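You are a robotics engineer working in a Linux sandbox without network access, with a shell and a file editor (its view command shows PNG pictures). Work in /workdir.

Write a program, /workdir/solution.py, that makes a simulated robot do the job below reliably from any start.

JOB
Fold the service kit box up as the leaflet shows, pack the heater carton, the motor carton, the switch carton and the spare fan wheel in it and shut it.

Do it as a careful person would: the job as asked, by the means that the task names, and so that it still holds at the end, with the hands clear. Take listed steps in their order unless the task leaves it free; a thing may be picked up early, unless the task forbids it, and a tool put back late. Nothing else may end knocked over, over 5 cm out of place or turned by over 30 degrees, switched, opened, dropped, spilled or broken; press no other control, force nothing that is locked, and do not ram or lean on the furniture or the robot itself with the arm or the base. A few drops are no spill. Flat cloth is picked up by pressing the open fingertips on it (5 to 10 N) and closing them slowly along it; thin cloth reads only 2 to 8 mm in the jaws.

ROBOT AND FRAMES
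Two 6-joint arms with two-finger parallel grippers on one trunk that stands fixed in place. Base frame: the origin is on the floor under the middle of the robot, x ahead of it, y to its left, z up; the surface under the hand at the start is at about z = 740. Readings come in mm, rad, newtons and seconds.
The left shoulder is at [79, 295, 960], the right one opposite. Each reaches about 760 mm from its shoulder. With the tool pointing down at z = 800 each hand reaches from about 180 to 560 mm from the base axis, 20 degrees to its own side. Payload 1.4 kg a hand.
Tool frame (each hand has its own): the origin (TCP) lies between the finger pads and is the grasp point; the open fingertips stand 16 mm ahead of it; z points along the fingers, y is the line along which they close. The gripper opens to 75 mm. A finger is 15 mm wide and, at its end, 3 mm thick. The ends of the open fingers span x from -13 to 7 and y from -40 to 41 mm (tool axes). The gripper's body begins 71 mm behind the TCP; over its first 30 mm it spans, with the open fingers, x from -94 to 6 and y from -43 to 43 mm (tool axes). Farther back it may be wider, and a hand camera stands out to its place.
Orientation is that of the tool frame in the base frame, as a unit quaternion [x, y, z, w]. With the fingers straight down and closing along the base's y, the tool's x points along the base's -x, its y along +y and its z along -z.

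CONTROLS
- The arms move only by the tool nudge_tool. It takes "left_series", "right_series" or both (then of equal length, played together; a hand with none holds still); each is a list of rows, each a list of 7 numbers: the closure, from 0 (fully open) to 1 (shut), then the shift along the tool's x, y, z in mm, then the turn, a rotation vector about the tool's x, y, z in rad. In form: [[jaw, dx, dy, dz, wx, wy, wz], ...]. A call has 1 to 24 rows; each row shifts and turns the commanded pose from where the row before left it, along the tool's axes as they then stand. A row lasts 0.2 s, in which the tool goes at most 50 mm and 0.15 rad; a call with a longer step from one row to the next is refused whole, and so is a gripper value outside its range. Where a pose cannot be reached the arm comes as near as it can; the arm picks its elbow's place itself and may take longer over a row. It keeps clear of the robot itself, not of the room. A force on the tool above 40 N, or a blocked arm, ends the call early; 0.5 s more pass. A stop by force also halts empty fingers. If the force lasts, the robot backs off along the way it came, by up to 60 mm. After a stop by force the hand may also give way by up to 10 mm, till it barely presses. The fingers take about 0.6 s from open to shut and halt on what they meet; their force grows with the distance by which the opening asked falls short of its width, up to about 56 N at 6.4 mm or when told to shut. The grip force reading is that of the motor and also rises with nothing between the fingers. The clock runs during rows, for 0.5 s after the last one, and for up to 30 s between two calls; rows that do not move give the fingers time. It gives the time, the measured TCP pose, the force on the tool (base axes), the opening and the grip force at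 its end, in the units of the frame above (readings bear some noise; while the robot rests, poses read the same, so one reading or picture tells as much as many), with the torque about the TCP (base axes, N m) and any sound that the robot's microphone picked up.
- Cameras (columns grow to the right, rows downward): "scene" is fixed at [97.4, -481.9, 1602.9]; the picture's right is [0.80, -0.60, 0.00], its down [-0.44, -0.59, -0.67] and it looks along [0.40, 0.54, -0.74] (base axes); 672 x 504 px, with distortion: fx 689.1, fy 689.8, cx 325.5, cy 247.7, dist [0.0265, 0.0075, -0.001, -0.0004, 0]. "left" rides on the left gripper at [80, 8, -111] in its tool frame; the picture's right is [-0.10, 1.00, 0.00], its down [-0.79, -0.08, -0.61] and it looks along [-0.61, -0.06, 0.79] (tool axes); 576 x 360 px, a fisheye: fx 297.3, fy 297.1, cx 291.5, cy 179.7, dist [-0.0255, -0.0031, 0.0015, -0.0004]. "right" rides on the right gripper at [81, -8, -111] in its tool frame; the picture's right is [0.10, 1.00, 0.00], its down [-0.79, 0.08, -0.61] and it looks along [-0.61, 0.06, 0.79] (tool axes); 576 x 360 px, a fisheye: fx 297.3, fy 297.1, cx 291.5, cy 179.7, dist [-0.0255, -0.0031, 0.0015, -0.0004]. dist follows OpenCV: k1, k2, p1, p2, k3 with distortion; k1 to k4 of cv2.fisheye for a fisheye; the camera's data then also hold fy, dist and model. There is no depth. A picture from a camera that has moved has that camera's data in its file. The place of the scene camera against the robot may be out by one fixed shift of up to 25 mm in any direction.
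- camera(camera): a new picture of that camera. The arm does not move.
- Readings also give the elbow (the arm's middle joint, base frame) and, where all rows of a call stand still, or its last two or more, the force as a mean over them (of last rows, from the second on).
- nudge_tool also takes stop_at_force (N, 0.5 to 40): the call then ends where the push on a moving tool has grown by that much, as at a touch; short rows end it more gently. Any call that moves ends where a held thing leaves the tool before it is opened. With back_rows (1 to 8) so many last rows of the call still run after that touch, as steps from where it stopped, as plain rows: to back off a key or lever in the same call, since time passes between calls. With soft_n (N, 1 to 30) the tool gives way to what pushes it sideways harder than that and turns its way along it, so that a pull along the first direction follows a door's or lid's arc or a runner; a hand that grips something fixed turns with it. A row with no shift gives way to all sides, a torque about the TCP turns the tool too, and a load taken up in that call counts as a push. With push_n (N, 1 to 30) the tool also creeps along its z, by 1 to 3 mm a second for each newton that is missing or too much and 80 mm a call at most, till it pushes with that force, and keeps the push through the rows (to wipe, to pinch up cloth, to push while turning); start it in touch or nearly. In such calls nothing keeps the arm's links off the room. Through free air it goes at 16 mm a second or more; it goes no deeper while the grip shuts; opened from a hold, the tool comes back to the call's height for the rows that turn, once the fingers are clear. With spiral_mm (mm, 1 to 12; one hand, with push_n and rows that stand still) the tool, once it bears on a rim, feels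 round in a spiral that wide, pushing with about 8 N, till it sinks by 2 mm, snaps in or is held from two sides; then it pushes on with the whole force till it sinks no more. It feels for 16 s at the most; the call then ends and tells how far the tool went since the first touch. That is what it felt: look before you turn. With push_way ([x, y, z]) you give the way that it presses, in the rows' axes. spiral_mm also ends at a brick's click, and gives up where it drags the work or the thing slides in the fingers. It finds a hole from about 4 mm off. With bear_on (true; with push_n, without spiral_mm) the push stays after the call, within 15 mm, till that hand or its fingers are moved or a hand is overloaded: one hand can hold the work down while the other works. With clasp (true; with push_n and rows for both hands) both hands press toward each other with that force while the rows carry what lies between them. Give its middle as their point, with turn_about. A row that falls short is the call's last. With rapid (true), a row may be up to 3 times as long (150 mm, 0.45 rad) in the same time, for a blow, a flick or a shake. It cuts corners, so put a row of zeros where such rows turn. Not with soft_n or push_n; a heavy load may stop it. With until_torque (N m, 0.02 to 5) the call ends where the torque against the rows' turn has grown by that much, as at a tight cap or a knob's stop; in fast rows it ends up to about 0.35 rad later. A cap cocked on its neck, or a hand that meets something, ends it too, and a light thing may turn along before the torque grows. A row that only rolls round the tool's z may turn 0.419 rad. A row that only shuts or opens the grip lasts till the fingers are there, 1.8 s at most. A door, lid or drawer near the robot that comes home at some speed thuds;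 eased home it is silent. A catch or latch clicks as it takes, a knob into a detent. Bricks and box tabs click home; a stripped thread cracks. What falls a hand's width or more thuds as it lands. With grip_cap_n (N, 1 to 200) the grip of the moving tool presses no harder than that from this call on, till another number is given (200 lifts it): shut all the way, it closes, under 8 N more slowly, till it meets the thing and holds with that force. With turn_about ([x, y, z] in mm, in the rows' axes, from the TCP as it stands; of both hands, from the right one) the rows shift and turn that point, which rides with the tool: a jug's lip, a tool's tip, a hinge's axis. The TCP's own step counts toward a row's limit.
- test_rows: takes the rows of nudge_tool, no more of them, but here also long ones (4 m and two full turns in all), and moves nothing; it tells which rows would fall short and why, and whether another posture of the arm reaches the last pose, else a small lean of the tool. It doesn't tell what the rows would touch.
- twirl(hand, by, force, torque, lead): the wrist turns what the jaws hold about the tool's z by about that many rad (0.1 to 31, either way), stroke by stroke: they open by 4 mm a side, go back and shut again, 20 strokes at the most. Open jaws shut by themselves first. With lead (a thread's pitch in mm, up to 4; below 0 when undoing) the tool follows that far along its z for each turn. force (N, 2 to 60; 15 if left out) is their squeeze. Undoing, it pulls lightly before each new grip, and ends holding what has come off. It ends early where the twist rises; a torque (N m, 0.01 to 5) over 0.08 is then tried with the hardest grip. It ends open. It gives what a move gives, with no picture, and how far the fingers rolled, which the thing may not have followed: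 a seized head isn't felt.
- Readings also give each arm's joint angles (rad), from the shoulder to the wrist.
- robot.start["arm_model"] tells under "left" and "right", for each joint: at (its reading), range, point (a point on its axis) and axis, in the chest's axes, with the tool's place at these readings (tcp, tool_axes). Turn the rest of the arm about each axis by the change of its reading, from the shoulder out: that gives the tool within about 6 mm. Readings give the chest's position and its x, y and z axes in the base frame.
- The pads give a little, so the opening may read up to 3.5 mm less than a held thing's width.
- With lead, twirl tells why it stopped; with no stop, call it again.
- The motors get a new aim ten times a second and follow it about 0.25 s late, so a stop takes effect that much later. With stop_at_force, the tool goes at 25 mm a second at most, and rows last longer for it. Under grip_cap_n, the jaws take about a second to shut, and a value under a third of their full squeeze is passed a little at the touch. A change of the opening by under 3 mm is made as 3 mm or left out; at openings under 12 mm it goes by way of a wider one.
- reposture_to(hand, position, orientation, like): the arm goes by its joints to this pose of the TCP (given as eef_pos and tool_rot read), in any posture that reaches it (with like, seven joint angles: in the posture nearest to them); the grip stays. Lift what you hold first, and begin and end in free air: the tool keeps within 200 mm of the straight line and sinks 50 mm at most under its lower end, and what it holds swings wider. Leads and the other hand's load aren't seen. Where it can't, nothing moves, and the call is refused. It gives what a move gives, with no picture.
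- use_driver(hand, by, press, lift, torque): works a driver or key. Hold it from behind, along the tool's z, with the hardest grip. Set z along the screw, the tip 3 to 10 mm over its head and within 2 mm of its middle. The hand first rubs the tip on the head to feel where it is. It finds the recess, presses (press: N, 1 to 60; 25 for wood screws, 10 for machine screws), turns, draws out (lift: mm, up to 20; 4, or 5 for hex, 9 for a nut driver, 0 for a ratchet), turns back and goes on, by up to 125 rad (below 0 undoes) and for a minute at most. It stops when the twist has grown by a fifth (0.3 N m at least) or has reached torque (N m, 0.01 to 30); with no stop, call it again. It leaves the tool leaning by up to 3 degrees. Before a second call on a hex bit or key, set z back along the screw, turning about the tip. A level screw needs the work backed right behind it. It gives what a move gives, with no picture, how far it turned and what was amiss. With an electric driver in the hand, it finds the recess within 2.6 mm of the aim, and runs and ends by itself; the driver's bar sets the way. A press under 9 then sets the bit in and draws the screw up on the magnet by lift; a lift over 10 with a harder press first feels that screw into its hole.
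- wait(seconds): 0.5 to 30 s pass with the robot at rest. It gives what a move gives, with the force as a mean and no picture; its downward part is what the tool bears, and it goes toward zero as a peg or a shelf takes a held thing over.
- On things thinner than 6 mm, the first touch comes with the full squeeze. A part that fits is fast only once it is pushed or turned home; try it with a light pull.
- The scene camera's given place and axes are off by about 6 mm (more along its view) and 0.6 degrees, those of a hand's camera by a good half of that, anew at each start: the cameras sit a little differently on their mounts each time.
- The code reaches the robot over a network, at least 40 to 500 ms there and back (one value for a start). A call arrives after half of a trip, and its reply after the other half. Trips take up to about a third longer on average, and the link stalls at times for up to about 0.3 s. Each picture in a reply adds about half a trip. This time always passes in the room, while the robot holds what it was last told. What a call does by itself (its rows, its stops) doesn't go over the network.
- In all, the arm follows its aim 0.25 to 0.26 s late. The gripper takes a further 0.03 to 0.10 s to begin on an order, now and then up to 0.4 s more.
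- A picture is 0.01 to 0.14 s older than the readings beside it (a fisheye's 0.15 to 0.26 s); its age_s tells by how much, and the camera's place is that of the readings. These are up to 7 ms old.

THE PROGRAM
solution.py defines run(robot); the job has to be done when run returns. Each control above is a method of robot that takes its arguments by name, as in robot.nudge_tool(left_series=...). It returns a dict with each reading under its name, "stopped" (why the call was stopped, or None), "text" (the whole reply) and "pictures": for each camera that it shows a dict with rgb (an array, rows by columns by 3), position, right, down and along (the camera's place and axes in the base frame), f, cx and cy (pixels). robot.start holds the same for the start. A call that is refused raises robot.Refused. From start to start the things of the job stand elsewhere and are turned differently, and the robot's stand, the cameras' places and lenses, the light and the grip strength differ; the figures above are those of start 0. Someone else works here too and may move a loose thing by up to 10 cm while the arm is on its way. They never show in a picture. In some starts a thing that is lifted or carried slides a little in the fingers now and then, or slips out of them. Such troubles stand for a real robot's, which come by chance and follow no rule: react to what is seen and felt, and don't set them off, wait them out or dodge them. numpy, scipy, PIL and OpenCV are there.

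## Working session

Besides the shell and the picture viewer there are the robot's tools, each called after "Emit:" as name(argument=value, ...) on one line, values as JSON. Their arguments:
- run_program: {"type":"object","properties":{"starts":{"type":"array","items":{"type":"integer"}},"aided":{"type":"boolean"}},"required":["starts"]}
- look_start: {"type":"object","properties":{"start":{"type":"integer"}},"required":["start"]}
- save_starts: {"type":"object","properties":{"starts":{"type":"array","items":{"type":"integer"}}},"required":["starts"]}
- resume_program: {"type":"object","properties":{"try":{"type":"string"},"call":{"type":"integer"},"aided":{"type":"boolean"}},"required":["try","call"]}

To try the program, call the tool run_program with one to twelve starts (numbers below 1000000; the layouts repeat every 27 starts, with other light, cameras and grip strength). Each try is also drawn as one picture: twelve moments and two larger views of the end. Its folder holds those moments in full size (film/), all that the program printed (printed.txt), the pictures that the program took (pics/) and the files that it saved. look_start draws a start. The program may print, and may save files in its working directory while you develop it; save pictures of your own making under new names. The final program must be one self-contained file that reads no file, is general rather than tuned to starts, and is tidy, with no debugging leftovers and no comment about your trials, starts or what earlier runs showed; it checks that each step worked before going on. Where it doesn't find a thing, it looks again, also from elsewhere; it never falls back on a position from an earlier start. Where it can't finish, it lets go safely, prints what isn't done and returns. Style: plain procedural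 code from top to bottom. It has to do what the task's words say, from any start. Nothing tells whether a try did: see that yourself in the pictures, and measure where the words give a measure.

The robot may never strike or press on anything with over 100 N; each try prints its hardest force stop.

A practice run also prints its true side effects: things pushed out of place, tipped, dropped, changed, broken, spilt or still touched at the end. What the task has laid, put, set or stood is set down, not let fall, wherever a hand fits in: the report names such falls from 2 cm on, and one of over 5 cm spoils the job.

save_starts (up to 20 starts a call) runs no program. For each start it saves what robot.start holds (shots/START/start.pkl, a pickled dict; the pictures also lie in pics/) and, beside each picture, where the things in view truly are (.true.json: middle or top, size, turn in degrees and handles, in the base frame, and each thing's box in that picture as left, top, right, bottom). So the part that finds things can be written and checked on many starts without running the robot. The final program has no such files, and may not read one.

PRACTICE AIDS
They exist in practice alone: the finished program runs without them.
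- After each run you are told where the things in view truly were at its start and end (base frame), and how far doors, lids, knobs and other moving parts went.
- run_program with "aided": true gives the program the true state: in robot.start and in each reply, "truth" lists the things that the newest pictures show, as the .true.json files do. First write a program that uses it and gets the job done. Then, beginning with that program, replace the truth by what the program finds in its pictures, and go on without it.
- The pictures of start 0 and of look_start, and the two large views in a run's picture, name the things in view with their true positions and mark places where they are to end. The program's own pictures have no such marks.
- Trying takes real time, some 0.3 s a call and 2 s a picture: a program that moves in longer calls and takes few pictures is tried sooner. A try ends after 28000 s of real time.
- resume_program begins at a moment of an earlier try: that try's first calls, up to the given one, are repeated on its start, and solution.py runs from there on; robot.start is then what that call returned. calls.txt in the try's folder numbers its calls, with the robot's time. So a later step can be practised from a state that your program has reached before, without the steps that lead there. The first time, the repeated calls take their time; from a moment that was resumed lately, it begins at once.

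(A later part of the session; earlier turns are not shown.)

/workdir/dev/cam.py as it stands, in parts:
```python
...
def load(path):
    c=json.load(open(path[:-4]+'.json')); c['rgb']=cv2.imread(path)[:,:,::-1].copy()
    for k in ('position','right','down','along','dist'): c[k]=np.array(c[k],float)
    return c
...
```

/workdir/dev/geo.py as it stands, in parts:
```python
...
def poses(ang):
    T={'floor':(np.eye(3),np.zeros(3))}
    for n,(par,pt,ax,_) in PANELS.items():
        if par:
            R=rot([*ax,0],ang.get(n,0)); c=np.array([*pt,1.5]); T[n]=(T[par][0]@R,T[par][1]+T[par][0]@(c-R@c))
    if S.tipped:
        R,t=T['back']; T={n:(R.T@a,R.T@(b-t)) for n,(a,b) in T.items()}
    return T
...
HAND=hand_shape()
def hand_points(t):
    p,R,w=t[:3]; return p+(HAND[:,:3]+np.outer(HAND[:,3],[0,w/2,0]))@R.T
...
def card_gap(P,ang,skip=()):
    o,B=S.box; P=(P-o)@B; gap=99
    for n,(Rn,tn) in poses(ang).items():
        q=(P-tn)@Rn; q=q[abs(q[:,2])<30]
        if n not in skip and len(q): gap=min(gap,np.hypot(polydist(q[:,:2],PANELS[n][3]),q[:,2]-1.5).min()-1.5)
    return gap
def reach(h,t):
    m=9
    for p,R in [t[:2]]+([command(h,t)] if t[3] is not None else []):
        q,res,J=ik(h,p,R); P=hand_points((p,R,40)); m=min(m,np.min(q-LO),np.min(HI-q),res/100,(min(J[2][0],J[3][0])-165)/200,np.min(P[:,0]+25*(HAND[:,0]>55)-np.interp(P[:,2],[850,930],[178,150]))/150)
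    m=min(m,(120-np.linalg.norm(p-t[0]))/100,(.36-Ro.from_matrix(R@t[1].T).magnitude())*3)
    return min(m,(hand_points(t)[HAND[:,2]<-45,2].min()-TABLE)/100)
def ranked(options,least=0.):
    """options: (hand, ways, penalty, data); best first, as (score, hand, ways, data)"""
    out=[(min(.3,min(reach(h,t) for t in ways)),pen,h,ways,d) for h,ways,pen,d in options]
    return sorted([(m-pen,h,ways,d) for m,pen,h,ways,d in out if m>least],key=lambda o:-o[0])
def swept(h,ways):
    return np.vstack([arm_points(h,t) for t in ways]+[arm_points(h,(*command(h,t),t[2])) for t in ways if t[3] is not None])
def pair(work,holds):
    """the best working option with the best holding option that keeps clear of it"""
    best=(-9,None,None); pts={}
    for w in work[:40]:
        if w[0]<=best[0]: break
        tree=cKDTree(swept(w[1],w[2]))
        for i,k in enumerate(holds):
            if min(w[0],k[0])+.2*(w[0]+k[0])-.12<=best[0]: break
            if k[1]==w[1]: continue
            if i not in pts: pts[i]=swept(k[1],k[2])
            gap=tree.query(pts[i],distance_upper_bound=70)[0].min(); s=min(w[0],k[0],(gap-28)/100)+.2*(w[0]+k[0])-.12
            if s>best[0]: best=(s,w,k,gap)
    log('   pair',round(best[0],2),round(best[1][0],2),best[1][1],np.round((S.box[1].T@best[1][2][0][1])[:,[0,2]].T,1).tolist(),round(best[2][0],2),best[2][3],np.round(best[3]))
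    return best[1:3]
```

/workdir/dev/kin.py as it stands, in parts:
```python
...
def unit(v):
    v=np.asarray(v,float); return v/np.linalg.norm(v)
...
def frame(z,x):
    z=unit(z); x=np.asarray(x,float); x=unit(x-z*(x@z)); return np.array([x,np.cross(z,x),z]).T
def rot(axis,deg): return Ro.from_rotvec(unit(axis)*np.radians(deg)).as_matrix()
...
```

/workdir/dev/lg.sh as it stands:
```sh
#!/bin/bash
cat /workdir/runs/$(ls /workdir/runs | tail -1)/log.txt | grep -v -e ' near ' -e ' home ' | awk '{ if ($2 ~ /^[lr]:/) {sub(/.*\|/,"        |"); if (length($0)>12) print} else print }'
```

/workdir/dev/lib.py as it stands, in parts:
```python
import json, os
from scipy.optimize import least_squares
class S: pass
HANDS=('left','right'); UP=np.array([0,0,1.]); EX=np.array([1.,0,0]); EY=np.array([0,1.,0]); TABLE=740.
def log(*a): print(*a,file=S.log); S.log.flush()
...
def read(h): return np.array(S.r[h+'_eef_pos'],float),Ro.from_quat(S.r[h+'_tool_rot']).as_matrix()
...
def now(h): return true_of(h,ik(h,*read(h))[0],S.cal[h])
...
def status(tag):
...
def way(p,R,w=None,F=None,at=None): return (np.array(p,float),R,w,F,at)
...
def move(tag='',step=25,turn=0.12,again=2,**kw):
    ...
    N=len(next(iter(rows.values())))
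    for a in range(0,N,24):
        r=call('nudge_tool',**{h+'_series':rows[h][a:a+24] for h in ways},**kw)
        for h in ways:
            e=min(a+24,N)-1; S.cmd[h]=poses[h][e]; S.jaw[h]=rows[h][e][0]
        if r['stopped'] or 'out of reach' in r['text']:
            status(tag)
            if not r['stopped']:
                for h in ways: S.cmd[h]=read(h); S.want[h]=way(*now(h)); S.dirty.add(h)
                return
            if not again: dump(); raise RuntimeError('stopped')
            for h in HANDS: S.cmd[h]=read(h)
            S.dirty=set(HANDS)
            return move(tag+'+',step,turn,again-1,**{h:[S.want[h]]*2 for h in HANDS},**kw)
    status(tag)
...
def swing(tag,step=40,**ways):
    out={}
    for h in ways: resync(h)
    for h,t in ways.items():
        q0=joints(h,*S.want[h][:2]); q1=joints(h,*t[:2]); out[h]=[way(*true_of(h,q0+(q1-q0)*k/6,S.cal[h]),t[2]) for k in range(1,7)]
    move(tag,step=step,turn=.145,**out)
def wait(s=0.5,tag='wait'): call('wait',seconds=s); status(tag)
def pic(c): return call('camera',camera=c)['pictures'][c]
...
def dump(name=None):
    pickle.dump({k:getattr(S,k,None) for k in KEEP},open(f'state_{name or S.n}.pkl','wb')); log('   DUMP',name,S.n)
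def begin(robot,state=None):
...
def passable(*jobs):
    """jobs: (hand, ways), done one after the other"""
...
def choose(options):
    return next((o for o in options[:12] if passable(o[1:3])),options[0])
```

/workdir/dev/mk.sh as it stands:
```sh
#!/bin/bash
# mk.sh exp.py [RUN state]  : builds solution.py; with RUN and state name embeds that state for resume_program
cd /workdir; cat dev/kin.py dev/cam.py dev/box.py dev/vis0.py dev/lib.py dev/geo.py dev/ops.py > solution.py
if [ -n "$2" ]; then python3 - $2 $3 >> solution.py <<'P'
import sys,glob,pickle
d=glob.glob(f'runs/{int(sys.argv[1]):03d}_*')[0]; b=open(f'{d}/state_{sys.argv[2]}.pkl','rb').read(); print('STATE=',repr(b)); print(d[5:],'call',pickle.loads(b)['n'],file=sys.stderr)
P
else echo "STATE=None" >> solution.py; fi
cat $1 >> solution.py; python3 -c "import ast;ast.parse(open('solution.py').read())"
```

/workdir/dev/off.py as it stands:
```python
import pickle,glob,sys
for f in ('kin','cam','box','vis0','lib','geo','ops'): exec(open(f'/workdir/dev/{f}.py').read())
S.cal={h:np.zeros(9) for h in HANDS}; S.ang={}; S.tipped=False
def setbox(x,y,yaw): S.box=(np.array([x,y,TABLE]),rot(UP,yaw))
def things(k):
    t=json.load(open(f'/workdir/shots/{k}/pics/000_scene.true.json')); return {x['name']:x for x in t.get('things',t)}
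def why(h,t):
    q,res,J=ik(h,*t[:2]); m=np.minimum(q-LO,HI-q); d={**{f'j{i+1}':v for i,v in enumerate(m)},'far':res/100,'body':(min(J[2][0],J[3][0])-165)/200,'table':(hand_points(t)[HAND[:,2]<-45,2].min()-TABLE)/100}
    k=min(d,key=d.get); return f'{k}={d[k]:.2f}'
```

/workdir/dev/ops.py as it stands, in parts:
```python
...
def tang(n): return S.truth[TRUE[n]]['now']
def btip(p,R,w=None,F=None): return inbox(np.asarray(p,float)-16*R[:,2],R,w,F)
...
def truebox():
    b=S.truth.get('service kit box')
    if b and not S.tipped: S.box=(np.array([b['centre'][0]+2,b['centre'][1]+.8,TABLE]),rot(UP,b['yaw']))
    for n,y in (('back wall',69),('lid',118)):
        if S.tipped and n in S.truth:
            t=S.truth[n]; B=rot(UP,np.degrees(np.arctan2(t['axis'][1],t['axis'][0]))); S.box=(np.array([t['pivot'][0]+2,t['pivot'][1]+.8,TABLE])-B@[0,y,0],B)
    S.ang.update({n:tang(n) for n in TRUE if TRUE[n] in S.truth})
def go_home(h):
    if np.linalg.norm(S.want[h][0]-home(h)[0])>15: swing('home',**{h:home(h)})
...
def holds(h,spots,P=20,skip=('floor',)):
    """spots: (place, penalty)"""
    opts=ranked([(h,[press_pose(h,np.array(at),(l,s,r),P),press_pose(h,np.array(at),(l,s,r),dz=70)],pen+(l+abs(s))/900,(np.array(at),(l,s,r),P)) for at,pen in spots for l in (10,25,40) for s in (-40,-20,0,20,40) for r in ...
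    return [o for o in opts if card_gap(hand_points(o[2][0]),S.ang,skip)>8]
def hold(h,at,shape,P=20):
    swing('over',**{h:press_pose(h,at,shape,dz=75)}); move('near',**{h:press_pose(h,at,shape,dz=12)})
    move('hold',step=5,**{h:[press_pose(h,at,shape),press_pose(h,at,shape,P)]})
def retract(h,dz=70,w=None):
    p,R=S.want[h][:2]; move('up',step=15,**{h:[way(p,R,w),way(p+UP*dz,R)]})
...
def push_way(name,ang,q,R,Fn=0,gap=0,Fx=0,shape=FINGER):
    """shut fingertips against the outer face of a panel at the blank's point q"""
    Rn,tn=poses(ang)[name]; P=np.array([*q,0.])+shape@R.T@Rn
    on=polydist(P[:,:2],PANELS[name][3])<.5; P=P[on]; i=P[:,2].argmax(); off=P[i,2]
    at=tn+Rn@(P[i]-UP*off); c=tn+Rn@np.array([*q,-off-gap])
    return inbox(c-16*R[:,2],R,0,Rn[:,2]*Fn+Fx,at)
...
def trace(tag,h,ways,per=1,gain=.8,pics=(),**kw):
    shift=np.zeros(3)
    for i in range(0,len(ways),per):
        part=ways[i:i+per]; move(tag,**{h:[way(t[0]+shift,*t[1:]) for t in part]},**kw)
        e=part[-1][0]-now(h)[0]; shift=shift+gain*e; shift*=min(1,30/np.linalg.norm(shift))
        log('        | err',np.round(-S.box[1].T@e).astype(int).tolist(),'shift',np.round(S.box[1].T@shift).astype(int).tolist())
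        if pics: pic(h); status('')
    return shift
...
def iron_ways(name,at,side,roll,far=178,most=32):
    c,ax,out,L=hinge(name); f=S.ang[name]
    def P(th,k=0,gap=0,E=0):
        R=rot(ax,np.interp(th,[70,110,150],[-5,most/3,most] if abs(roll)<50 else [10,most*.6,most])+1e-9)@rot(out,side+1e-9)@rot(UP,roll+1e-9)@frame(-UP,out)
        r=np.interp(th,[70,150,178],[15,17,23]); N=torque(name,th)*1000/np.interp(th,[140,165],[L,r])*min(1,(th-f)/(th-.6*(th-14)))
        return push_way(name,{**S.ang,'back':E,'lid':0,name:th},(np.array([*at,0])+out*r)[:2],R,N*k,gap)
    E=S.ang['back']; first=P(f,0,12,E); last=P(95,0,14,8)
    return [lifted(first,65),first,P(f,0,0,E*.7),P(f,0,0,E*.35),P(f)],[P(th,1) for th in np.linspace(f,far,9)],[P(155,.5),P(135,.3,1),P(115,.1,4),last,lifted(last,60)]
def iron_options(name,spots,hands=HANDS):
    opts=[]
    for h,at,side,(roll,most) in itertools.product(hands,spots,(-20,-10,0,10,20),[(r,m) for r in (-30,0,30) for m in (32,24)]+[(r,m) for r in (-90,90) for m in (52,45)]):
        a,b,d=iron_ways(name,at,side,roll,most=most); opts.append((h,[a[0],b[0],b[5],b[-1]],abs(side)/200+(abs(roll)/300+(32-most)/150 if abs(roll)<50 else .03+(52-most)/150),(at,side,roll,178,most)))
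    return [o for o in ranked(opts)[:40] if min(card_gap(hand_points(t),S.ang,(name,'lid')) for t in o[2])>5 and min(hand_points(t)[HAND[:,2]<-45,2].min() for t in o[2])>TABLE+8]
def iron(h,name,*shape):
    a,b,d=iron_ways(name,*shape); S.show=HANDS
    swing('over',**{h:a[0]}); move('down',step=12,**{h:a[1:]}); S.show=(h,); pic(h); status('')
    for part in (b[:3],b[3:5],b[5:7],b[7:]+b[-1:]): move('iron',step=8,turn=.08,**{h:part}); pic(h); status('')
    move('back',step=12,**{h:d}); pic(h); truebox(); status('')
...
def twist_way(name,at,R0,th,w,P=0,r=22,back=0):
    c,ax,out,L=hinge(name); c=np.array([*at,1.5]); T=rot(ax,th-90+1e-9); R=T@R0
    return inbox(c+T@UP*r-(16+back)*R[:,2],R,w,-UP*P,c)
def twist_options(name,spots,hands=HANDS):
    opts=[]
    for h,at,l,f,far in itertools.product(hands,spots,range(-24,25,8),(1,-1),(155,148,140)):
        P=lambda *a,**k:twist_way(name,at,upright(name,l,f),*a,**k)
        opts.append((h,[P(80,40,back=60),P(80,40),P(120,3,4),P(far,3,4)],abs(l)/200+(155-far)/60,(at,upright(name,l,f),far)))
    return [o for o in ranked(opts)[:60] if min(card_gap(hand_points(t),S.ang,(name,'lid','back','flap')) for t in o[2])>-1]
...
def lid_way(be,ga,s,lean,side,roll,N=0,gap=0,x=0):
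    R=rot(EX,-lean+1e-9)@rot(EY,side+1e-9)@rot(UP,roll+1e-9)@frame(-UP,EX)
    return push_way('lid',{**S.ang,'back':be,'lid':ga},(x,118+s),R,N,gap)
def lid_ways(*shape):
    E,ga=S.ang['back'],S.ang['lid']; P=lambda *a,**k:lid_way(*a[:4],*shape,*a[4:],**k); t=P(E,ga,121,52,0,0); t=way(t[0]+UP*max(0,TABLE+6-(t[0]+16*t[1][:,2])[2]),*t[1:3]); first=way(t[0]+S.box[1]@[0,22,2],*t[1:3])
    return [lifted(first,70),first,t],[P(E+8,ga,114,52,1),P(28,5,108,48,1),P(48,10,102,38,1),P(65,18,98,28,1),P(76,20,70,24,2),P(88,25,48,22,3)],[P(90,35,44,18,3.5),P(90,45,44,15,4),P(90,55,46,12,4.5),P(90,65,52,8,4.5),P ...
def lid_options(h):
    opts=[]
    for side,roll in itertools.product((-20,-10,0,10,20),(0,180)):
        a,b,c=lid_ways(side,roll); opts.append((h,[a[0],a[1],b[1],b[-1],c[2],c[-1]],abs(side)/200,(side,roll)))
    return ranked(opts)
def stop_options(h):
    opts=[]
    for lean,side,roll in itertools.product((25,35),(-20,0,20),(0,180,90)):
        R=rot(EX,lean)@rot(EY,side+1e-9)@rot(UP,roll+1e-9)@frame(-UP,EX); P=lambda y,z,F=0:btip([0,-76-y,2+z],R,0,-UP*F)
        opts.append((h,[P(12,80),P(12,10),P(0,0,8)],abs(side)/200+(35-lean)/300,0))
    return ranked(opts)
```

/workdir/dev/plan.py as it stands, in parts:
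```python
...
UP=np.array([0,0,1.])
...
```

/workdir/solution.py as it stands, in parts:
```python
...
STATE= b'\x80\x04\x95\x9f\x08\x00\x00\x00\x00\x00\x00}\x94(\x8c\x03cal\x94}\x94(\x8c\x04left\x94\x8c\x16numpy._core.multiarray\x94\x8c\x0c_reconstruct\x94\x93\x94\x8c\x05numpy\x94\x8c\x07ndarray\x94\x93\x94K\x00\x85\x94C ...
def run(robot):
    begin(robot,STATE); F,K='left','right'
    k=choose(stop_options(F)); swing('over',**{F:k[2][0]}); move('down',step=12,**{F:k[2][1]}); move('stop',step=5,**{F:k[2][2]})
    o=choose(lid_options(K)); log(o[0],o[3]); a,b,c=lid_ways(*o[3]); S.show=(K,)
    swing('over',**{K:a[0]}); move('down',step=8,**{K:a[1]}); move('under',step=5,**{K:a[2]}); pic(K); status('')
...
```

```bash
cd /workdir && cat > dev/t7.py <<'E'
exec(open('/workdir/dev/off.py').read())
S.log=sys.stdout
for k,v in pickle.load(open(glob.glob('/workdir/runs/058_*')[0]+'/state_open.pkl','rb')).items(): setattr(S,k,v)
for roll in (-90,90,-70,70,-110,110):
  for side in (-20,-10,0,10,20):
    a,b,d=iron_ways('wingL',(-82,196),side,roll,most=50); W=[a[0],b[0],b[5],b[-1]]
    print(roll,side,[round(reach('right',t),2) for t in W],[why('right',t) for t in W],round(min(card_gap(hand_points(t),S.ang,('wingL','lid')) for t in W)),round(min(hand_points(t)[HAND[:,2]<-45,2].min() for t in W)-740))
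E
python3 dev/t7.py
```

```text
-90 -20 [np.float64(0.45), np.float64(0.48), np.float64(0.19), np.float64(0.03)] ['far=0.45', 'table=0.48', 'table=0.19', 'table=0.03'] 0 3
-90 -10 [np.float64(0.66), np.float64(0.62), np.float64(0.32), 0.07] ['far=0.66', 'table=0.62', 'table=0.32', 'table=0.16'] 8 16
-90 0 [np.float64(0.79), np.float64(0.7), 0.39, -0.07] ['j6=0.79', 'table=0.70', 'table=0.44', 'table=0.27'] 14 27
-90 10 [np.float64(0.72), np.float64(0.68), 0.36, -0.19] ['j6=0.72', 'table=0.68', 'table=0.42', 'table=0.26'] 8 26
-90 20 [np.float64(0.66), np.float64(0.64), 0.32, -0.28] ['j6=0.66', 'table=0.65', 'table=0.39', 'table=0.23'] 1 23
90 -20 [np.float64(0.22), np.float64(0.21), np.float64(0.19), -0.31] ['j6=0.22', 'j6=0.21', 'j6=0.19', 'j6=0.19'] -1 23
90 -10 [np.float64(0.3), np.float64(0.3), 0.25, -0.35] ['j6=0.30', 'j6=0.30', 'j6=0.30', 'table=0.26'] -1 26
90 0 [np.float64(0.38), np.float64(0.38), 0.28, -0.33] ['j6=0.38', 'j6=0.38', 'j6=0.38', 'table=0.27'] -1 27
90 10 [np.float64(0.44), np.float64(0.44), np.float64(0.32), -0.24] ['j6=0.44', 'j6=0.44', 'table=0.32', 'table=0.16'] -1 16
90 20 [np.float64(0.51), np.float64(0.48), np.float64(0.19), -0.12] ['j6=0.51', 'table=0.48', 'table=0.19', 'table=0.03'] -1 3
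-70 -20 [np.float64(0.54), np.float64(0.46), np.float64(0.08), np.float64(-0.14)] ['far=0.54', 'table=0.46', 'table=0.08', 'table=-0.14'] 0 -14
-70 -10 [np.float64(0.51), np.float64(0.49), np.float64(0.18), np.float64(-0.04)] ['j6=0.51', 'j6=0.51', 'table=0.18', 'table=-0.04'] 3 -4
-70 0 [np.float64(0.44), np.float64(0.42), np.float64(0.27), -0.11] ['j6=0.44', 'j6=0.44', 'table=0.27', 'table=0.05'] 2 5
-70 10 [np.float64(0.37), np.float64(0.35), 0.33, -0.23] ['j6=0.37', 'j6=0.38', 'table=0.34', 'table=0.12'] -1 12
-70 20 [np.float64(0.31), np.float64(0.29), np.float64(0.3), -0.31] ['j6=0.31', 'j6=0.31', 'j6=0.30', 'table=0.17'] -1 17
70 -20 [np.float64(-0.14), np.float64(-0.15), np.float64(-0.17), -0.29] ['j6=-0.14', 'j6=-0.15', 'j6=-0.17', 'j6=-0.18'] 0 17
70 -10 [np.float64(-0.06), np.float64(-0.06), np.float64(-0.07), -0.35] ['j6=-0.06', 'j6=-0.06', 'j6=-0.07', 'j6=-0.07'] -1 12
70 0 [np.float64(0.02), np.float64(0.02), np.float64(0.02), -0.33] ['j6=0.02', 'j6=0.02', 'j6=0.02', 'j6=0.02'] -1 5
70 10 [np.float64(0.09), np.float64(0.09), np.float64(0.09), -0.27] ['j6=0.09', 'j6=0.09', 'j6=0.09', 'table=-0.04'] -1 -4
70 20 [np.float64(0.15), np.float64(0.16), np.float64(0.08), -0.16] ['j6=0.15', 'j6=0.16', 'table=0.08', 'table=-0.14'] -1 -14
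-110 -20 [np.float64(0.34), np.float64(0.49), np.float64(0.39), np.float64(0.22)] ['far=0.34', 'far=0.53', 'table=0.39', 'table=0.22'] 3 22
-110 -10 [np.float64(0.51), np.float64(0.67), np.float64(0.43), 0.11] ['far=0.51', 'table=0.67', 'table=0.43', 'table=0.26'] 4 26
-110 0 [np.float64(0.66), np.float64(0.7), 0.4, -0.04] ['far=0.66', 'table=0.70', 'table=0.45', 'table=0.28'] 12 28
-110 10 [np.float64(0.76), np.float64(0.7), 0.35, -0.16] ['far=0.76', 'table=0.70', 'table=0.42', 'table=0.24'] 13 24
-110 20 [np.float64(0.83), np.float64(0.67), np.float64(0.28), -0.24] ['far=0.83', 'table=0.67', 'table=0.28', 'table=0.11'] 0 11
110 -20 [np.float64(0.57), np.float64(0.56), 0.26, -0.24] ['j6=0.57', 'j6=0.56', 'table=0.28', 'table=0.11'] 3 11
110 -10 [np.float64(0.65), np.float64(0.65), 0.26, -0.29] ['j6=0.65', 'j6=0.65', 'table=0.42', 'table=0.24'] 0 24
110 0 [np.float64(0.72), np.float64(0.7), 0.28, -0.28] ['j6=0.72', 'table=0.70', 'table=0.45', 'table=0.28'] -1 28
110 10 [np.float64(0.79), np.float64(0.67), 0.34, -0.2] ['j6=0.79', 'table=0.67', 'table=0.43', 'table=0.26'] -1 26
110 20 [np.float64(0.83), np.float64(0.54), np.float64(0.39), -0.08] ['far=0.83', 'table=0.54', 'table=0.39', 'table=0.22'] -1 22
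```

```bash
cd /workdir && cat > dev/e1.py <<'E'
def run(robot):
    begin(robot,STATE); F,K='left','right'
    k=choose(holds(F,[((0,-15,3),0)])); hold(F,*k[3])
    iron(K,'wingL',(-82,196),-12,-105,178,48); pic('scene'); truebox(); status(''); dump('wingL')
    retract(F,90); go_home(F); go_home(K); pic('scene'); truebox(); status(''); dump('open')
    k=choose(stop_options(F)); swing('over',**{F:k[2][0]}); move('down',step=12,**{F:k[2][1]}); move('stop',step=5,**{F:k[2][2]})
    o=choose(lid_options(K)); log(o[0],o[3]); a,b,c=lid_ways(*o[3]); S.show=(K,)
    swing('over',**{K:a[0]}); move('down',step=8,**{K:a[1]}); move('under',step=5,**{K:a[2]}); pic(K); status('')
    for t in (b[:2],b[2:4],b[4:]): move('raise',step=10,**{K:t}); pic(K); status('')
    dump('up')
    for t in c: move('shut',step=6,**{K:[t,t]}); pic('scene'); status('')
    move('press',step=6,**{K:[lid_way(90,90,105,0,*o[3],15)]*4}); pic('scene'); status(''); dump('shut')
    retract(K,90); wait(2); go_home(K); retract(F,90); go_home(F); pic('scene'); status('')
E
dev/mk.sh dev/e1.py 58 open
```

```text
058_start5 call 474
```

Emit:
resume_program(try="058_start5", call=474, aided=true)

```text
start 5: the program crashed; ended at 980 s after 20 calls; force stops 0; side effects: svc box is still touched; svc box left dust is still touched; picture: runs/060_start5/film.png
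truly, at the start (base frame, mm): service kit box middle [423.0, 6.0, 741.0], turned 172.0 degrees; heater carton middle [442.0, 275.0, 753.0], turned 2.0 degrees; service kit box inside top [422.0, 4.0, 743.0], turned 172.0 degrees; motor carton middle [692.0, 149.0, 753.0], turned -20.0 degrees; switch carton middle [465.0, -357.0, 751.0], turned -180.0 degrees; spare fan wheel middle [513.0, -282.0, 748.0], turned -163.0 degrees; service kit box right side middle [312.0, 20.0, 741.0], turned to 0.0 degrees (shut 90.0, open 0.0); service kit box right front ear middle [325.0, 114.0, 741.0], turned to -0.0 degrees (shut 90.0, open 0.0); service kit box right lid wing middle [299.0, -165.0, 741.0], turned to 0.0 degrees (shut 90.0, open 0.0); service kit box right back ear middle [300.0, -72.0, 741.0], turned to 0.0 degrees (shut 90.0, open 0.0); service kit box lid middle [399.0, -175.0, 741.0], turned to -0.0 degrees (shut 90.0, open 0.0); service kit box back wall middle [410.0, -87.0, 741.0], turned to -0.0 degrees (shut 90.0, open 0.0); service kit box front wall middle [435.0, 99.0, 741.0], turned to -0.0 degrees (shut 90.0, open 0.0); service kit box wall top middle [439.0, 126.0, 741.0], turned to -0.0 degrees (shut 90.0, open 0.0); service kit box lid flap middle [388.0, -258.0, 741.0], turned to 0.0 degrees (shut 90.0, open 0.0); service kit box inner wall middle [442.0, 153.0, 741.0], turned to -0.0 degrees (shut 90.0, open 0.0)
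truly, at the end (base frame, mm): service kit box middle [378.0, 44.0, 741.0], turned -171.0 degrees; heater carton middle [446.0, 262.0, 753.0], turned 4.0 degrees; service kit box inside top [378.0, 42.0, 743.0], turned -171.0 degrees; motor carton middle [692.0, 149.0, 753.0], turned -20.0 degrees; switch carton middle [465.0, -357.0, 751.0], turned -180.0 degrees; spare fan wheel middle [513.0, -282.0, 748.0], turned -163.0 degrees; service kit box left lid wing middle [478.0, -127.0, 756.0], turned to 129.3 degrees (shut 90.0, open 0.0); service kit box inner wall middle [368.0, 105.0, 768.0], turned to 104.9 degrees (shut 90.0, open 0.0); service kit box front wall middle [367.0, 112.0, 766.0], turned to 89.7 degrees (shut 90.0, open 0.0); service kit box wall top middle [368.0, 109.0, 792.0], turned to 73.9 degrees (shut 90.0, open 0.0); service kit box right front ear middle [310.0, 100.0, 767.0], turned to 89.6 degrees (shut 90.0, open 0.0); service kit box lid middle [408.0, -136.0, 741.0], turned to 0.0 degrees (shut 90.0, open 0.0); service kit box lid flap middle [417.0, -196.0, 761.0], turned to 99.6 degrees (shut 90.0, open 0.0); service kit box right side middle [292.0, 30.0, 766.0], turned to 88.6 degrees (shut 90.0, open 0.0); service kit box left side middle [464.0, 58.0, 766.0], turned to 88.5 degrees (shut 90.0, open 0.0); service kit box right back ear middle [330.0, -36.0, 767.0], turned to 79.4 degrees (shut 90.0, open 0.0)
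truly, parts that move: service kit box right side turns from 90 (shut) to 0 (open) degrees: 0 at the start, 0 to 88.6 on the way, 88.6 at the end; service kit box right front ear turns from 90 (shut) to 0 (open) degrees: -0 at the start, -0 to 89.6 on the way, 89.6 at the end; service kit box right lid wing turns from 90 (shut) to 0 (open) degrees: 0 at the start, 0 to 99.6 on the way, 99.6 at the end; service kit box right back ear turns from 90 (shut) to 0 (open) degrees: 0 at the start, 0 to 79.4 on the way, 79.4 at the end; service kit box lid turns from 90 (shut) to 0 (open) degrees: -0 at the start, -0 to 2.7 on the way, 0 at the end; service kit box back wall turns from 90 (shut) to 0 (open) degrees: -0 at the start, -0 to 4 on the way, 0.7 at the end; service kit box front wall turns from 90 (shut) to 0 (open) degrees: -0 at the start, -0 to 89.7 on the way, 89.7 at the end; service kit box wall top turns from 90 (shut) to 0 (open) degrees: -0 at the start, -0 to 73.9 on the way, 73.9 at the end
Traceback (most recent call last):
  File "solution.py", line 662, in run
    retract(F,90); go_home(F); go_home(K); pic('scene'); truebox(); status(''); dump('open')
                   ~~~~~~~^^^
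  File "solution.py", line 409, in go_home
    if np.linalg.norm(S.want[h][0]-home(h)[0])>15: swing('home',**{h:home(h)})
                                                   ~~~~~^^^^^^^^^^^^^^^^^^^^^^
  File "solution.py", line 240, in swing
    for h in ways: resync(h)
                   ~~~~~~^^^
  File "solution.py", line 237, in resync
    S.dirty.discard(h); p,R=S.cmd[h]; call('reposture_to',hand=h,position=p.tolist(),orientation=Ro.from_matrix(R).as_quat().tolist()); status('resync')
                                      ~~~~^^^^^^^^^^^^^^^^^^^^^^^^^^^^^^^^^^^^^^^^^^^^^^^^^^^^^^^^^^^^^^^^^^^^^^^^^^^^^^^^^^^^^^^^^^^^
  File "solution.py", line 187, in call
    r=getattr(S.robot,name)(**kw); S.n+=1; keep(r)
Refused: it found no way there; nothing moved
```

```bash
cd /workdir && dev/lg.sh | grep -v -e ' over ' -e ' up ' -e ' down ' -e ' hold ' -e '| err' -e resync | cut -c1-150
```

```text
#482 iron r:[-84,197,15] e[7,1,-6] F[-5,-1,0] o0 g46 |  llw=124
#484 iron r:[-79,201,13] e[-4,5,-5] F[-4,0,0] o0 g46 |  llw=129
      >> right hand out of reach, approached as far as the arm can: row 3 (row 3: the arm would meet the other arm; short by 3.0 mm and 0.017 rad)
      >> right hand out of reach, approached as far as the arm can: row 3 (row 3: the arm would meet the other arm; short by 3.0 mm and 0.017 rad)
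#486 iron r:[-79,201,13] e[-15,5,3] F[-4,0,1] o0 g46 |  
      >> right hand out of reach, approached as far as the arm can: row 1 (row 1: the arm would meet the other arm; short by 8.0 mm and 0.017 rad)
      >> right hand out of reach, approached as far as the arm can: row 1 (row 1: the arm would meet the other arm; short by 8.0 mm and 0.017 rad)
#488 iron r:[-79,201,13] e[-24,5,10] F[-4,0,1] o0 g46 |  
      >> right hand out of reach, approached as far as the arm can: row 1 (row 1: the arm would meet the other arm; short by 8.0 mm and 0.0 rad)
      >> right hand out of reach, approached as far as the arm can: row 1 (row 1: the arm would meet the other arm; short by 8.0 mm and 0.0 rad)
#490 back r:[-79,201,13] e[36,9,-85] F[-5,0,1] o0 g45 |  
      >> right hand out of reach, approached as far as the arm can: row 1 (row 1: the arm would meet the other arm; short by 12.0 mm and 0.035 rad)
      >> right hand out of reach, approached as far as the arm can: row 1 (row 1: the arm would meet the other arm; short by 12.0 mm and 0.035 rad)
      >> right hand out of reach, approached as far as the arm can: row 1 (row 1: the arm would meet the other arm; short by 12.0 mm and 0.035 rad)
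   DUMP wingL 492
      >> left hand out of reach, approached as far as the arm can: row 1 (row 1: the arm would meet the other arm; short by 14.0 mm and 0.035 rad)
```

```bash
cd /workdir && python3 - <<'E'
s=open('dev/geo.py').read()
s=s[:s.index('def pair(')]+'''def pair(work,holds):
    """the best working option with the best holding option that keeps clear of it"""
    both=[]; pts=[swept(k[1],k[2][:1]) for k in holds[:60]]
    for w in work[:8]:
        tree=cKDTree(swept(w[1],w[2]))
        for k,P in zip(holds,pts):
            if k[1]!=w[1]:
                gap=min(100,tree.query(P,distance_upper_bound=100)[0].min()); both.append((min(w[0],k[0],(gap-55)/150)+.2*(w[0]+k[0]+gap/300),w,k,gap))
    both.sort(key=lambda b:-b[0])
    best=next((b for b in both[:10] if passable((b[2][1],b[2][2][::-1]),b[1][1:3])),both[0])
    log('   pair',round(best[0],2),round(best[1][0],2),best[1][1],round(best[2][0],2),best[2][3],np.round(best[3]))
    return best[1:3]
'''
open('dev/geo.py','w').write(s)
s=open('dev/lib.py').read()
s=s.replace("""                for h in ways: S.cmd[h]=read(h); S.want[h]=way(*now(h)); S.dirty.add(h)
""","""                k=a+int(re.search(r'row (\\d+)',r['text'][r['text'].index('out of reach'):])[1])-1
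                for h in ways: S.cmd[h]=poses[h][k]; S.want[h]=way(*now(h)); S.dirty.add(h)
""").replace("import json, os","import json, os, re")
open('dev/lib.py','w').write(s)
s=open('dev/ops.py').read()
s=s.replace("for r in (-90,90) for m in (52,45)]","for r in (-105,-90,90,105) for m in (50,44)]").replace("(52-most)","(50-most)")
open('dev/ops.py','w').write(s)
s=open('dev/e1.py').read()
s=s.replace("""    k=choose(holds(F,[((0,-15,3),0)])); hold(F,*k[3])
    iron(K,'wingL',(-82,196),-12,-105,178,48);""","""    w,k=pair(iron_options('wingL',[(-82,196),(-82,212)],[K]),holds(F,[((x,-35,3),0) for x in (-40,0,40)])); log(w[3]); hold(F,*k[3])
    iron(K,'wingL',*w[3]);""")
open('dev/e1.py','w').write(s)
E
dev/mk.sh dev/e1.py 58 open
```

```text
058_start5 call 474
```

Emit:
resume_program(try="058_start5", call=474, aided=true)

```text
start 5: the program ran to its end; ended at 1046 s after 59 calls; force stops 0; side effects: none; picture: runs/061_start5/film.png
truly, at the start (base frame, mm): service kit box middle [423.0, 6.0, 741.0], turned 172.0 degrees; heater carton middle [442.0, 275.0, 753.0], turned 2.0 degrees; service kit box inside top [422.0, 4.0, 743.0], turned 172.0 degrees; motor carton middle [692.0, 149.0, 753.0], turned -20.0 degrees; switch carton middle [465.0, -357.0, 751.0], turned -180.0 degrees; spare fan wheel middle [513.0, -282.0, 748.0], turned -163.0 degrees; service kit box right side middle [312.0, 20.0, 741.0], turned to 0.0 degrees (shut 90.0, open 0.0); service kit box right front ear middle [325.0, 114.0, 741.0], turned to -0.0 degrees (shut 90.0, open 0.0); service kit box right lid wing middle [299.0, -165.0, 741.0], turned to 0.0 degrees (shut 90.0, open 0.0); service kit box right back ear middle [300.0, -72.0, 741.0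], turned to 0.0 degrees (shut 90.0, open 0.0); service kit box lid middle [399.0, -175.0, 741.0], turned to -0.0 degrees (shut 90.0, open 0.0); service kit box back wall middle [410.0, -87.0, 741.0], turned to -0.0 degrees (shut 90.0, open 0.0); service kit box front wall middle [435.0, 99.0, 741.0], turned to -0.0 degrees (shut 90.0, open 0.0); service kit box wall top middle [439.0, 126.0, 741.0], turned to -0.0 degrees (shut 90.0, open 0.0); service kit box lid flap middle [388.0, -258.0, 741.0], turned to 0.0 degrees (shut 90.0, open 0.0); service kit box inner wall middle [442.0, 153.0, 741.0], turned to -0.0 degrees (shut 90.0, open 0.0)
truly, at the end (base frame, mm): service kit box middle [377.0, 53.0, 742.0], turned -172.0 degrees; heater carton middle [446.0, 262.0, 753.0], turned 4.0 degrees; service kit box inside top [377.0, 51.0, 743.0], turned -172.0 degrees; motor carton middle [692.0, 149.0, 753.0], turned -20.0 degrees; switch carton middle [465.0, -357.0, 751.0], turned -180.0 degrees; spare fan wheel middle [513.0, -282.0, 748.0], turned -163.0 degrees; service kit box wall top middle [368.0, 118.0, 792.0], turned to 73.9 degrees (shut 90.0, open 0.0); service kit box front wall middle [368.0, 122.0, 766.0], turned to 89.7 degrees (shut 90.0, open 0.0); service kit box inner wall middle [369.0, 115.0, 768.0], turned to 104.9 degrees (shut 90.0, open 0.0); service kit box right lid wing middle [312.0, -52.0, 842.0], turned to 99.4 degrees (shut 90.0, open 0.0); service kit box lid flap middle [391.0, -45.0, 900.0], turned to 98.8 degrees (shut 90.0, open 0.0); service kit box lid middle [393.0, -58.0, 838.0], turned to 43.1 degrees (shut 90.0, open 0.0); service kit box right side middle [291.0, 41.0, 766.0], turned to 89.6 degrees (shut 90.0, open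 0.0); service kit box left side middle [463.0, 65.0, 766.0], turned to 89.6 degrees (shut 90.0, open 0.0); service kit box right back ear middle [328.0, -22.0, 766.0], turned to 85.8 degrees (shut 90.0, open 0.0); service kit box back wall middle [389.0, -34.0, 758.0], turned to 41.1 degrees (shut 90.0, open 0.0)
truly, parts that move: service kit box right side turns from 90 (shut) to 0 (open) degrees: 0 at the start, 0 to 89.6 on the way, 89.6 at the end; service kit box right front ear turns from 90 (shut) to 0 (open) degrees: -0 at the start, -0 to 89.9 on the way, 89.6 at the end; service kit box right lid wing turns from 90 (shut) to 0 (open) degrees: 0 at the start, 0 to 99.6 on the way, 99.4 at the end; service kit box right back ear turns from 90 (shut) to 0 (open) degrees: 0 at the start, 0 to 90.1 on the way, 85.8 at the end; service kit box lid turns from 90 (shut) to 0 (open) degrees: -0 at the start, -0 to 92.7 on the way, 43.1 at the end; service kit box back wall turns from 90 (shut) to 0 (open) degrees: -0 at the start, -0 to 90.6 on the way, 41.1 at the end; service kit box front wall turns from 90 (shut) to 0 (open) degrees: -0 at the start, -0 to 89.7 on the way, 89.7 at the end; service kit box wall top turns from 90 (shut) to 0 (open) degrees: -0 at the start, -0 to 73.9 on the way, 73.9 at the end
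```

```bash
cd /workdir && dev/lg.sh | grep -v -e ' over ' -e ' up ' -e ' down ' -e ' hold ' -e '| err' -e resync | cut -c1-150
```

```text
   pair 0.11 0.01 right 0.27 (array([-40, -35,   3]), (10, 20, 55), 20) 69.0
((-82, 212), -10, -105, 178, 44)
#482 iron r:[-83,214,14] e[7,2,-6] F[-6,-2,-1] o0 g46 |  llw=124 l=2
#484 iron r:[-72,214,12] e[5,2,-6] F[-4,0,3] o0 g46 | 377 45 741 y-172 t0 llw=134
#486 iron r:[-57,215,3] e[11,3,-10] F[-4,-1,8] o0 g46 |  llw=172
#488 iron r:[-56,214,2] e[3,2,-4] F[-1,1,13] o0 g46 |  
#490 back r:[-112,210,96] e[0,2,-4] F[-2,-1,-1] o0 g46 |  llw=100 bwl=4
   DUMP wingL 492
   DUMP open 496
#500 stop r:[126,365,173] e[-4,4,-1] F[0,1,0] o75 g0 |  
0.2059648164105909 (10, 0)
#504 under r:[-1,241,5] e[-1,1,-3] F[-4,3,-3] o0 g0 |  
#506 raise r:[-3,208,76] e[-3,-1,2] F[2,0,0] o0 g0 | 375 59 745 y-172 t3 l=6 bwl=19
#508 raise r:[-1,105,148] e[-1,-1,5] F[-1,1,0] o0 g0 | 373 63 776 y-172 t31 l=11 bwl=24 ls=88 rs=88
#510 raise r:[0,51,102] e[0,-4,6] F[5,4,0] o0 g0 | 373 66 746 y-173 t4 l=22 bwl=75 lbe=88 rbe=88
#512 shut r:[0,41,93] e[0,-5,4] F[-3,1,1] o0 g0 | 372 66 742 y-173 t0 bwl=85 lbe=89
        |  rbe=89
#514 shut r:[0,35,87] e[0,-5,2] F[2,3,1] o0 g0 | 372 66 741 y-173 t0 l=23 bwl=90 rbe=90 lbe=90
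#516 shut r:[1,33,82] e[0,0,2] F[2,3,1] o0 g0 |  l=30
#518 shut r:[1,28,79] e[1,5,3] F[4,5,3] o0 g0 |  l=40
#520 shut r:[1,20,71] e[1,9,-1] F[3,3,3] o0 g0 |  l=59
#522 shut r:[1,15,63] e[1,19,-1] F[2,5,3] o0 g0 |  l=74
#524 shut r:[1,12,53] e[1,32,0] F[2,5,6] o0 g0 |  l=91
#526 press r:[2,10,51] e[2,43,-2] F[1,7,14] o0 g0 |  l=93
   DUMP shut 527
#529 wait r:[-2,-31,146] e[-2,5,3] F[0,1,-1] o0 g0 | 373 66 741 y-173 t0 bwl=74
```

View /workdir/v/leaf.png

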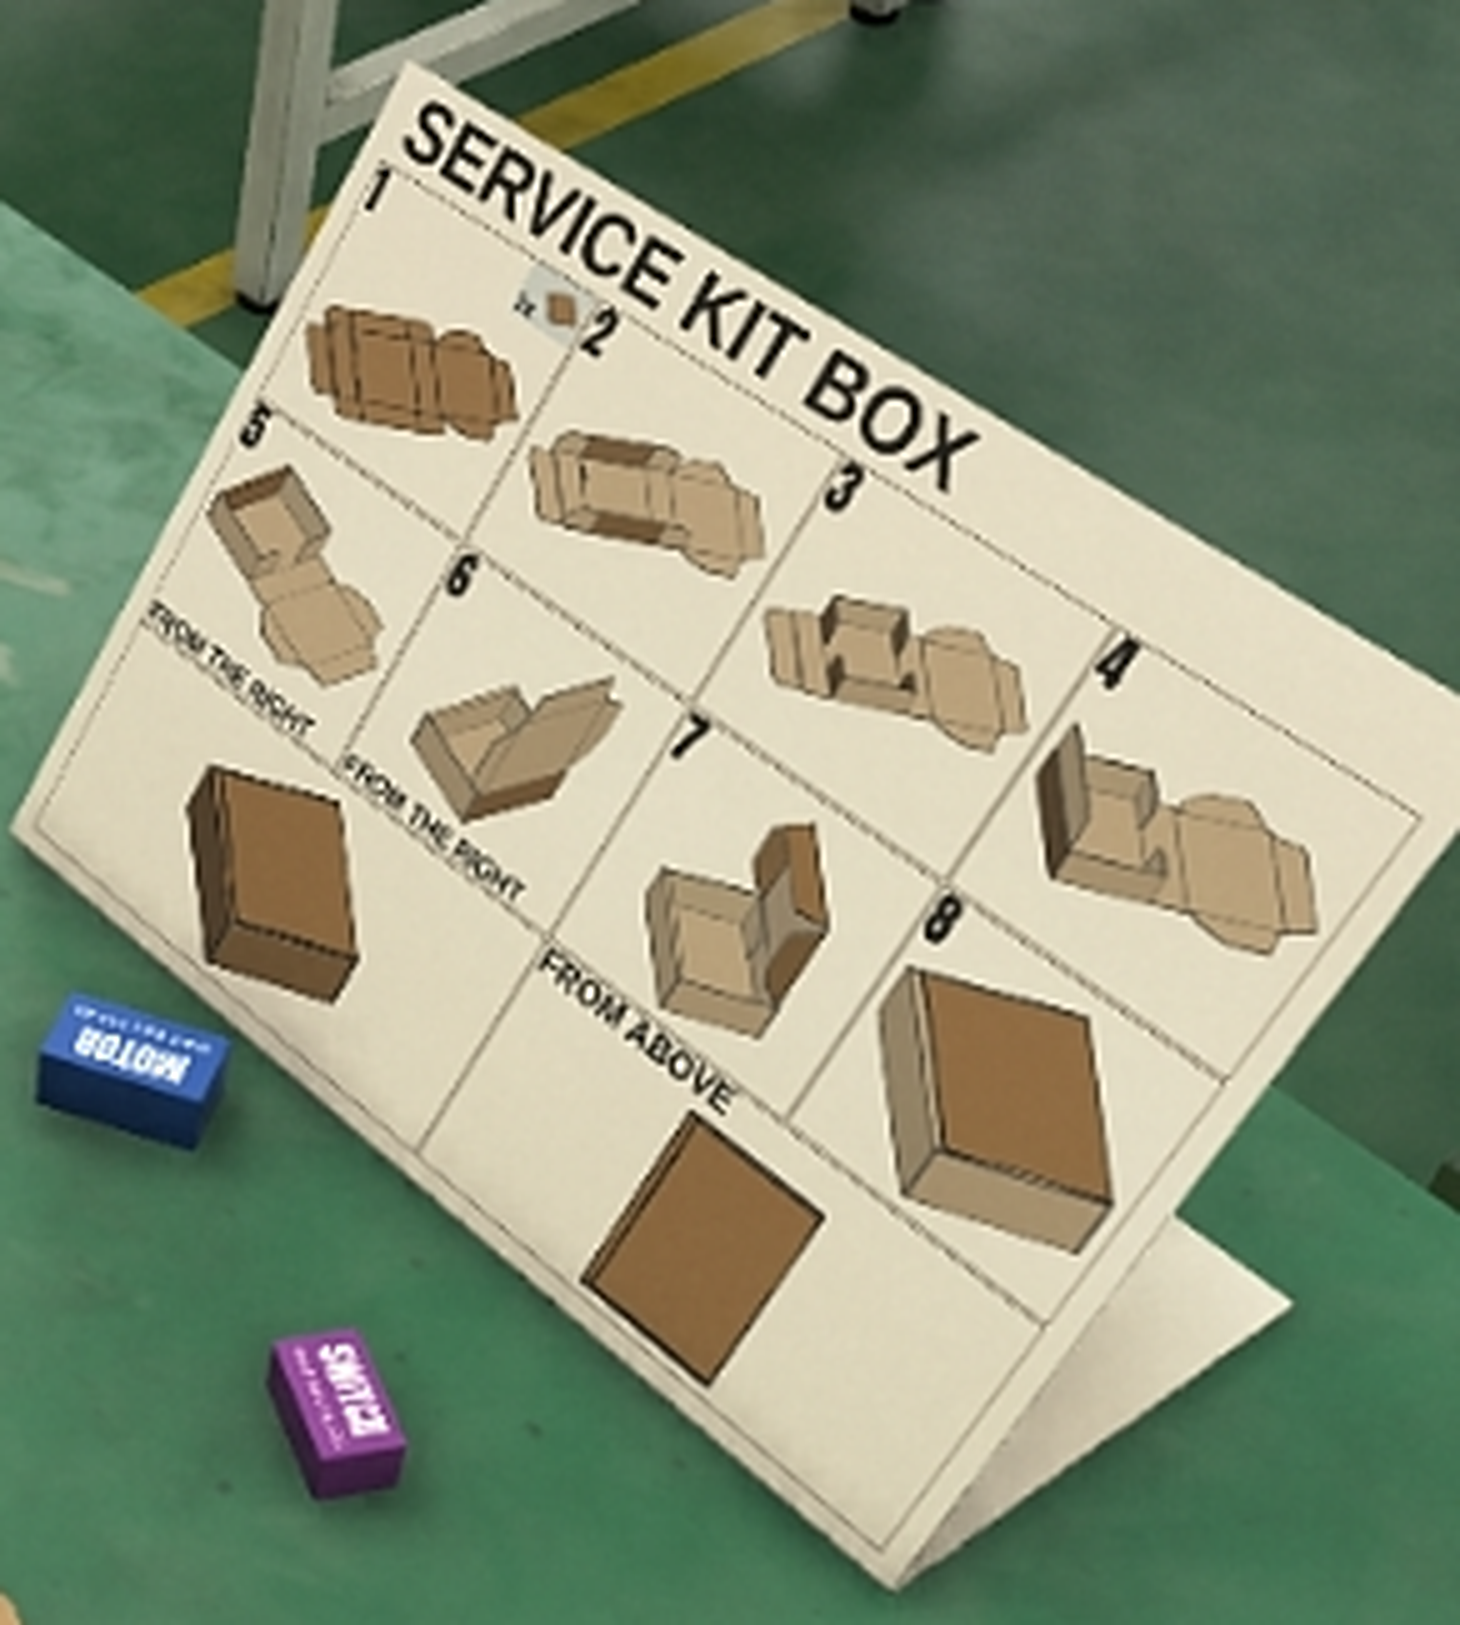

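```bash
cd /workdir && python3 - <<'E'
import json
t=json.load(open('shots/5/pics/000_scene.true.json'))
for x in (t.get('things',t) if isinstance(t,dict) else t):
    if any(k in x['name'] for k in ('lid','inner','inside')) or x['name']=='service kit box': print(json.dumps(x))
print([k for k in t] if isinstance(t,dict) else '')
E
tail -25 runs/061_start5/calls.txt | cut -c1-200
```

```text
{"name": "service kit box", "centre": [423.0, 6.0, 741.0], "size": [173.0, 138.0, 3.0], "yaw": 172.0, "tilt": 0, "foot_top_z": [740.0, 743.0], "box": [171, 238, 267, 338]}
{"name": "service kit box inside", "top": [422.0, 4.0, 743.0], "size": [146.0, 101.0], "yaw": 172.0}
{"name": "service kit box right lid wing", "centre": [299.0, -165.0, 741.0], "handles": [[283.0, -174.0, 741.0]], "moves": "turns", "axis": [0.13, 0.99, 0.0], "pivot": [318.0, -165.0, 741.0], "now": 0.0, "shut_open": [90.0, 0.0], "box": [183, 362, 225, 427]}
{"name": "service kit box lid", "centre": [399.0, -175.0, 741.0], "moves": "turns", "axis": [-0.99, 0.13, 0.0], "pivot": [407.0, -112.0, 741.0], "now": -0.0, "shut_open": [90.0, 0.0], "box": [192, 312, 317, 425]}
{"name": "service kit box lid flap", "centre": [388.0, -258.0, 741.0], "handles": [[386.0, -271.0, 741.0]], "moves": "turns", "axis": [-0.99, 0.13, 0.0], "pivot": [390.0, -238.0, 741.0], "now": 0.0, "shut_open": [90.0, 0.0], "box": [230, 372, 321, 441]}
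{"name": "service kit box inner wall", "centre": [442.0, 153.0, 741.0], "handles": [[444.0, 169.0, 741.0]], "moves": "turns", "axis": [0.99, -0.13, 0.0], "pivot": [439.0, 129.0, 741.0], "now": -0.0, "shut_open": [90.0, 0.0], "box": [192, 203, 219, 226]}
['time_s', 'things']
509 1017.6 s camera
510 1020.0 s nudge_tool
511 1020.1 s camera
512 1021.6 s nudge_tool
513 1021.6 s camera
514 1022.9 s nudge_tool
515 1023.0 s camera
516 1024.3 s nudge_tool
517 1024.3 s camera
518 1025.6 s nudge_tool
519 1025.7 s camera
520 1026.9 s nudge_tool
521 1027.0 s camera
522 1028.5 s nudge_tool
523 1028.6 s camera
524 1030.4 s nudge_tool
525 1030.5 s camera
526 1032.8 s nudge_tool
527 1032.9 s camera
528 1035.6 s nudge_tool
529 1038.2 s wait
530 1041.6 s nudge_tool
531 1044.0 s nudge_tool
532 1046.2 s nudge_tool
533 1046.3 s camera
```

```bash
cd /workdir
cat >> dev/ops.py <<'E'
def lid_load(b,g,s,bmax,shape,lean,extra=0,gap=0):
    tl=.377*np.radians(g-.62*max(0,g-15)+4); tb=.39*np.radians(b-.62*max(0,bmax-15)+(4 if b>=bmax else -3))
    N=tl/s*1000; T=(tb*1000-N*(s+49*np.cos(np.radians(g))))/(49*max(.3,np.sin(np.radians(g)))); T=np.clip(T,-.5*N,.5*N)
    R=rot(EX,-lean+1e-9)@rot(EY,shape[0]+1e-9)@rot(UP,shape[1]+1e-9)@frame(-UP,EX)
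    return push_way('lid',{**S.ang,'back':b,'lid':g},(0,118+s),R,N+extra,gap,rot(EX,b+g)@EY*T)
def rim_options(h,P=15):
    opts=[]
    for lean,side,roll in itertools.product((28,36),(-20,0,20),(0,180)):
        R=rot(EX,lean)@rot(EY,side+1e-9)@rot(UP,roll+1e-9)@frame(-UP,EX); W=lambda z,F=0:btip([0,-66,54+z],R,0,unit([0,.15,-1])*F)
        opts.append((h,[W(60),W(8),W(0),W(0,P)],abs(side)/200+(36-lean)/300,0))
    return ranked(opts)
E
cat > dev/e1.py <<'E'
def run(robot):
    begin(robot,STATE); F,K='left','right'
    k=choose(rim_options(F)); S.show=(F,); swing('over',**{F:k[2][0]}); trace('rim',F,[k[2][1]]*2,step=12); move('rim',step=4,**{F:k[2][2:]}); pic(F); status(''); pic('scene'); truebox()
    o=choose(twist_options('flap',[(0,246)],[K])); at,R0,_=o[3]; P=lambda *a,**k:twist_way('flap',at,R0,*a,**k); S.show=(K,)
    swing('over',**{K:P(99,40,back=60)}); move('down',step=12,**{K:P(99,40)}); move('grip',grip_cap_n=40,**{K:[P(99,0)]*5})
    for a in (72,64,56,48):
        move('untwist',step=12,turn=.09,**{K:[P(a,0,5)]*3}); pic(K); status('')
        move('free',step=12,turn=.09,**{K:[P(88,0),P(88,34),P(88,34),P(88,34)]}); pic(K); status('')
        if tang('flap')<88: break
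        move('grip',**{K:[P(88,0)]*5})
    move('out',step=12,grip_cap_n=200,**{K:P(90,34,back=60)}); pic(K); truebox(); status(''); dump('flap')
    o=choose(lid_options(K)); sh=o[3]; a,b,c=lid_ways(*sh)
    swing('over',**{K:a[0]}); move('down',step=8,**{K:a[1]}); move('under',step=5,**{K:a[2]}); pic(K); status('')
    for t in (b[:2],b[2:4],b[4:]): move('raise',step=10,**{K:t}); pic(K); status('')
    dump('up')
    W=[lid_load(*x[:3],88,sh,x[3]) for x in ((88,40,52,18),(86,55,54,14),(80,68,55,12),(73,80,55,10),(70,88,55,8),(70,96,55,6),(72,102,55,4),(80,98,55,4),(88,92,55,4),(92,90,55,4))]
    shift=np.zeros(3)
    for t in W:
        move('shut',step=6,**{K:[way(t[0]+shift,*t[1:])]*2}); e=t[0]-now(K)[0]; shift+=.6*e; shift*=min(1,25/np.linalg.norm(shift)); pic('scene'); status('')
    dump('shut'); S.show=HANDS
    retract(K,90); wait(2); go_home(K); retract(F,90); go_home(F); pic('scene'); status('')
E
dev/mk.sh dev/e1.py 61 open
```

```text
061_start5 call 496
```

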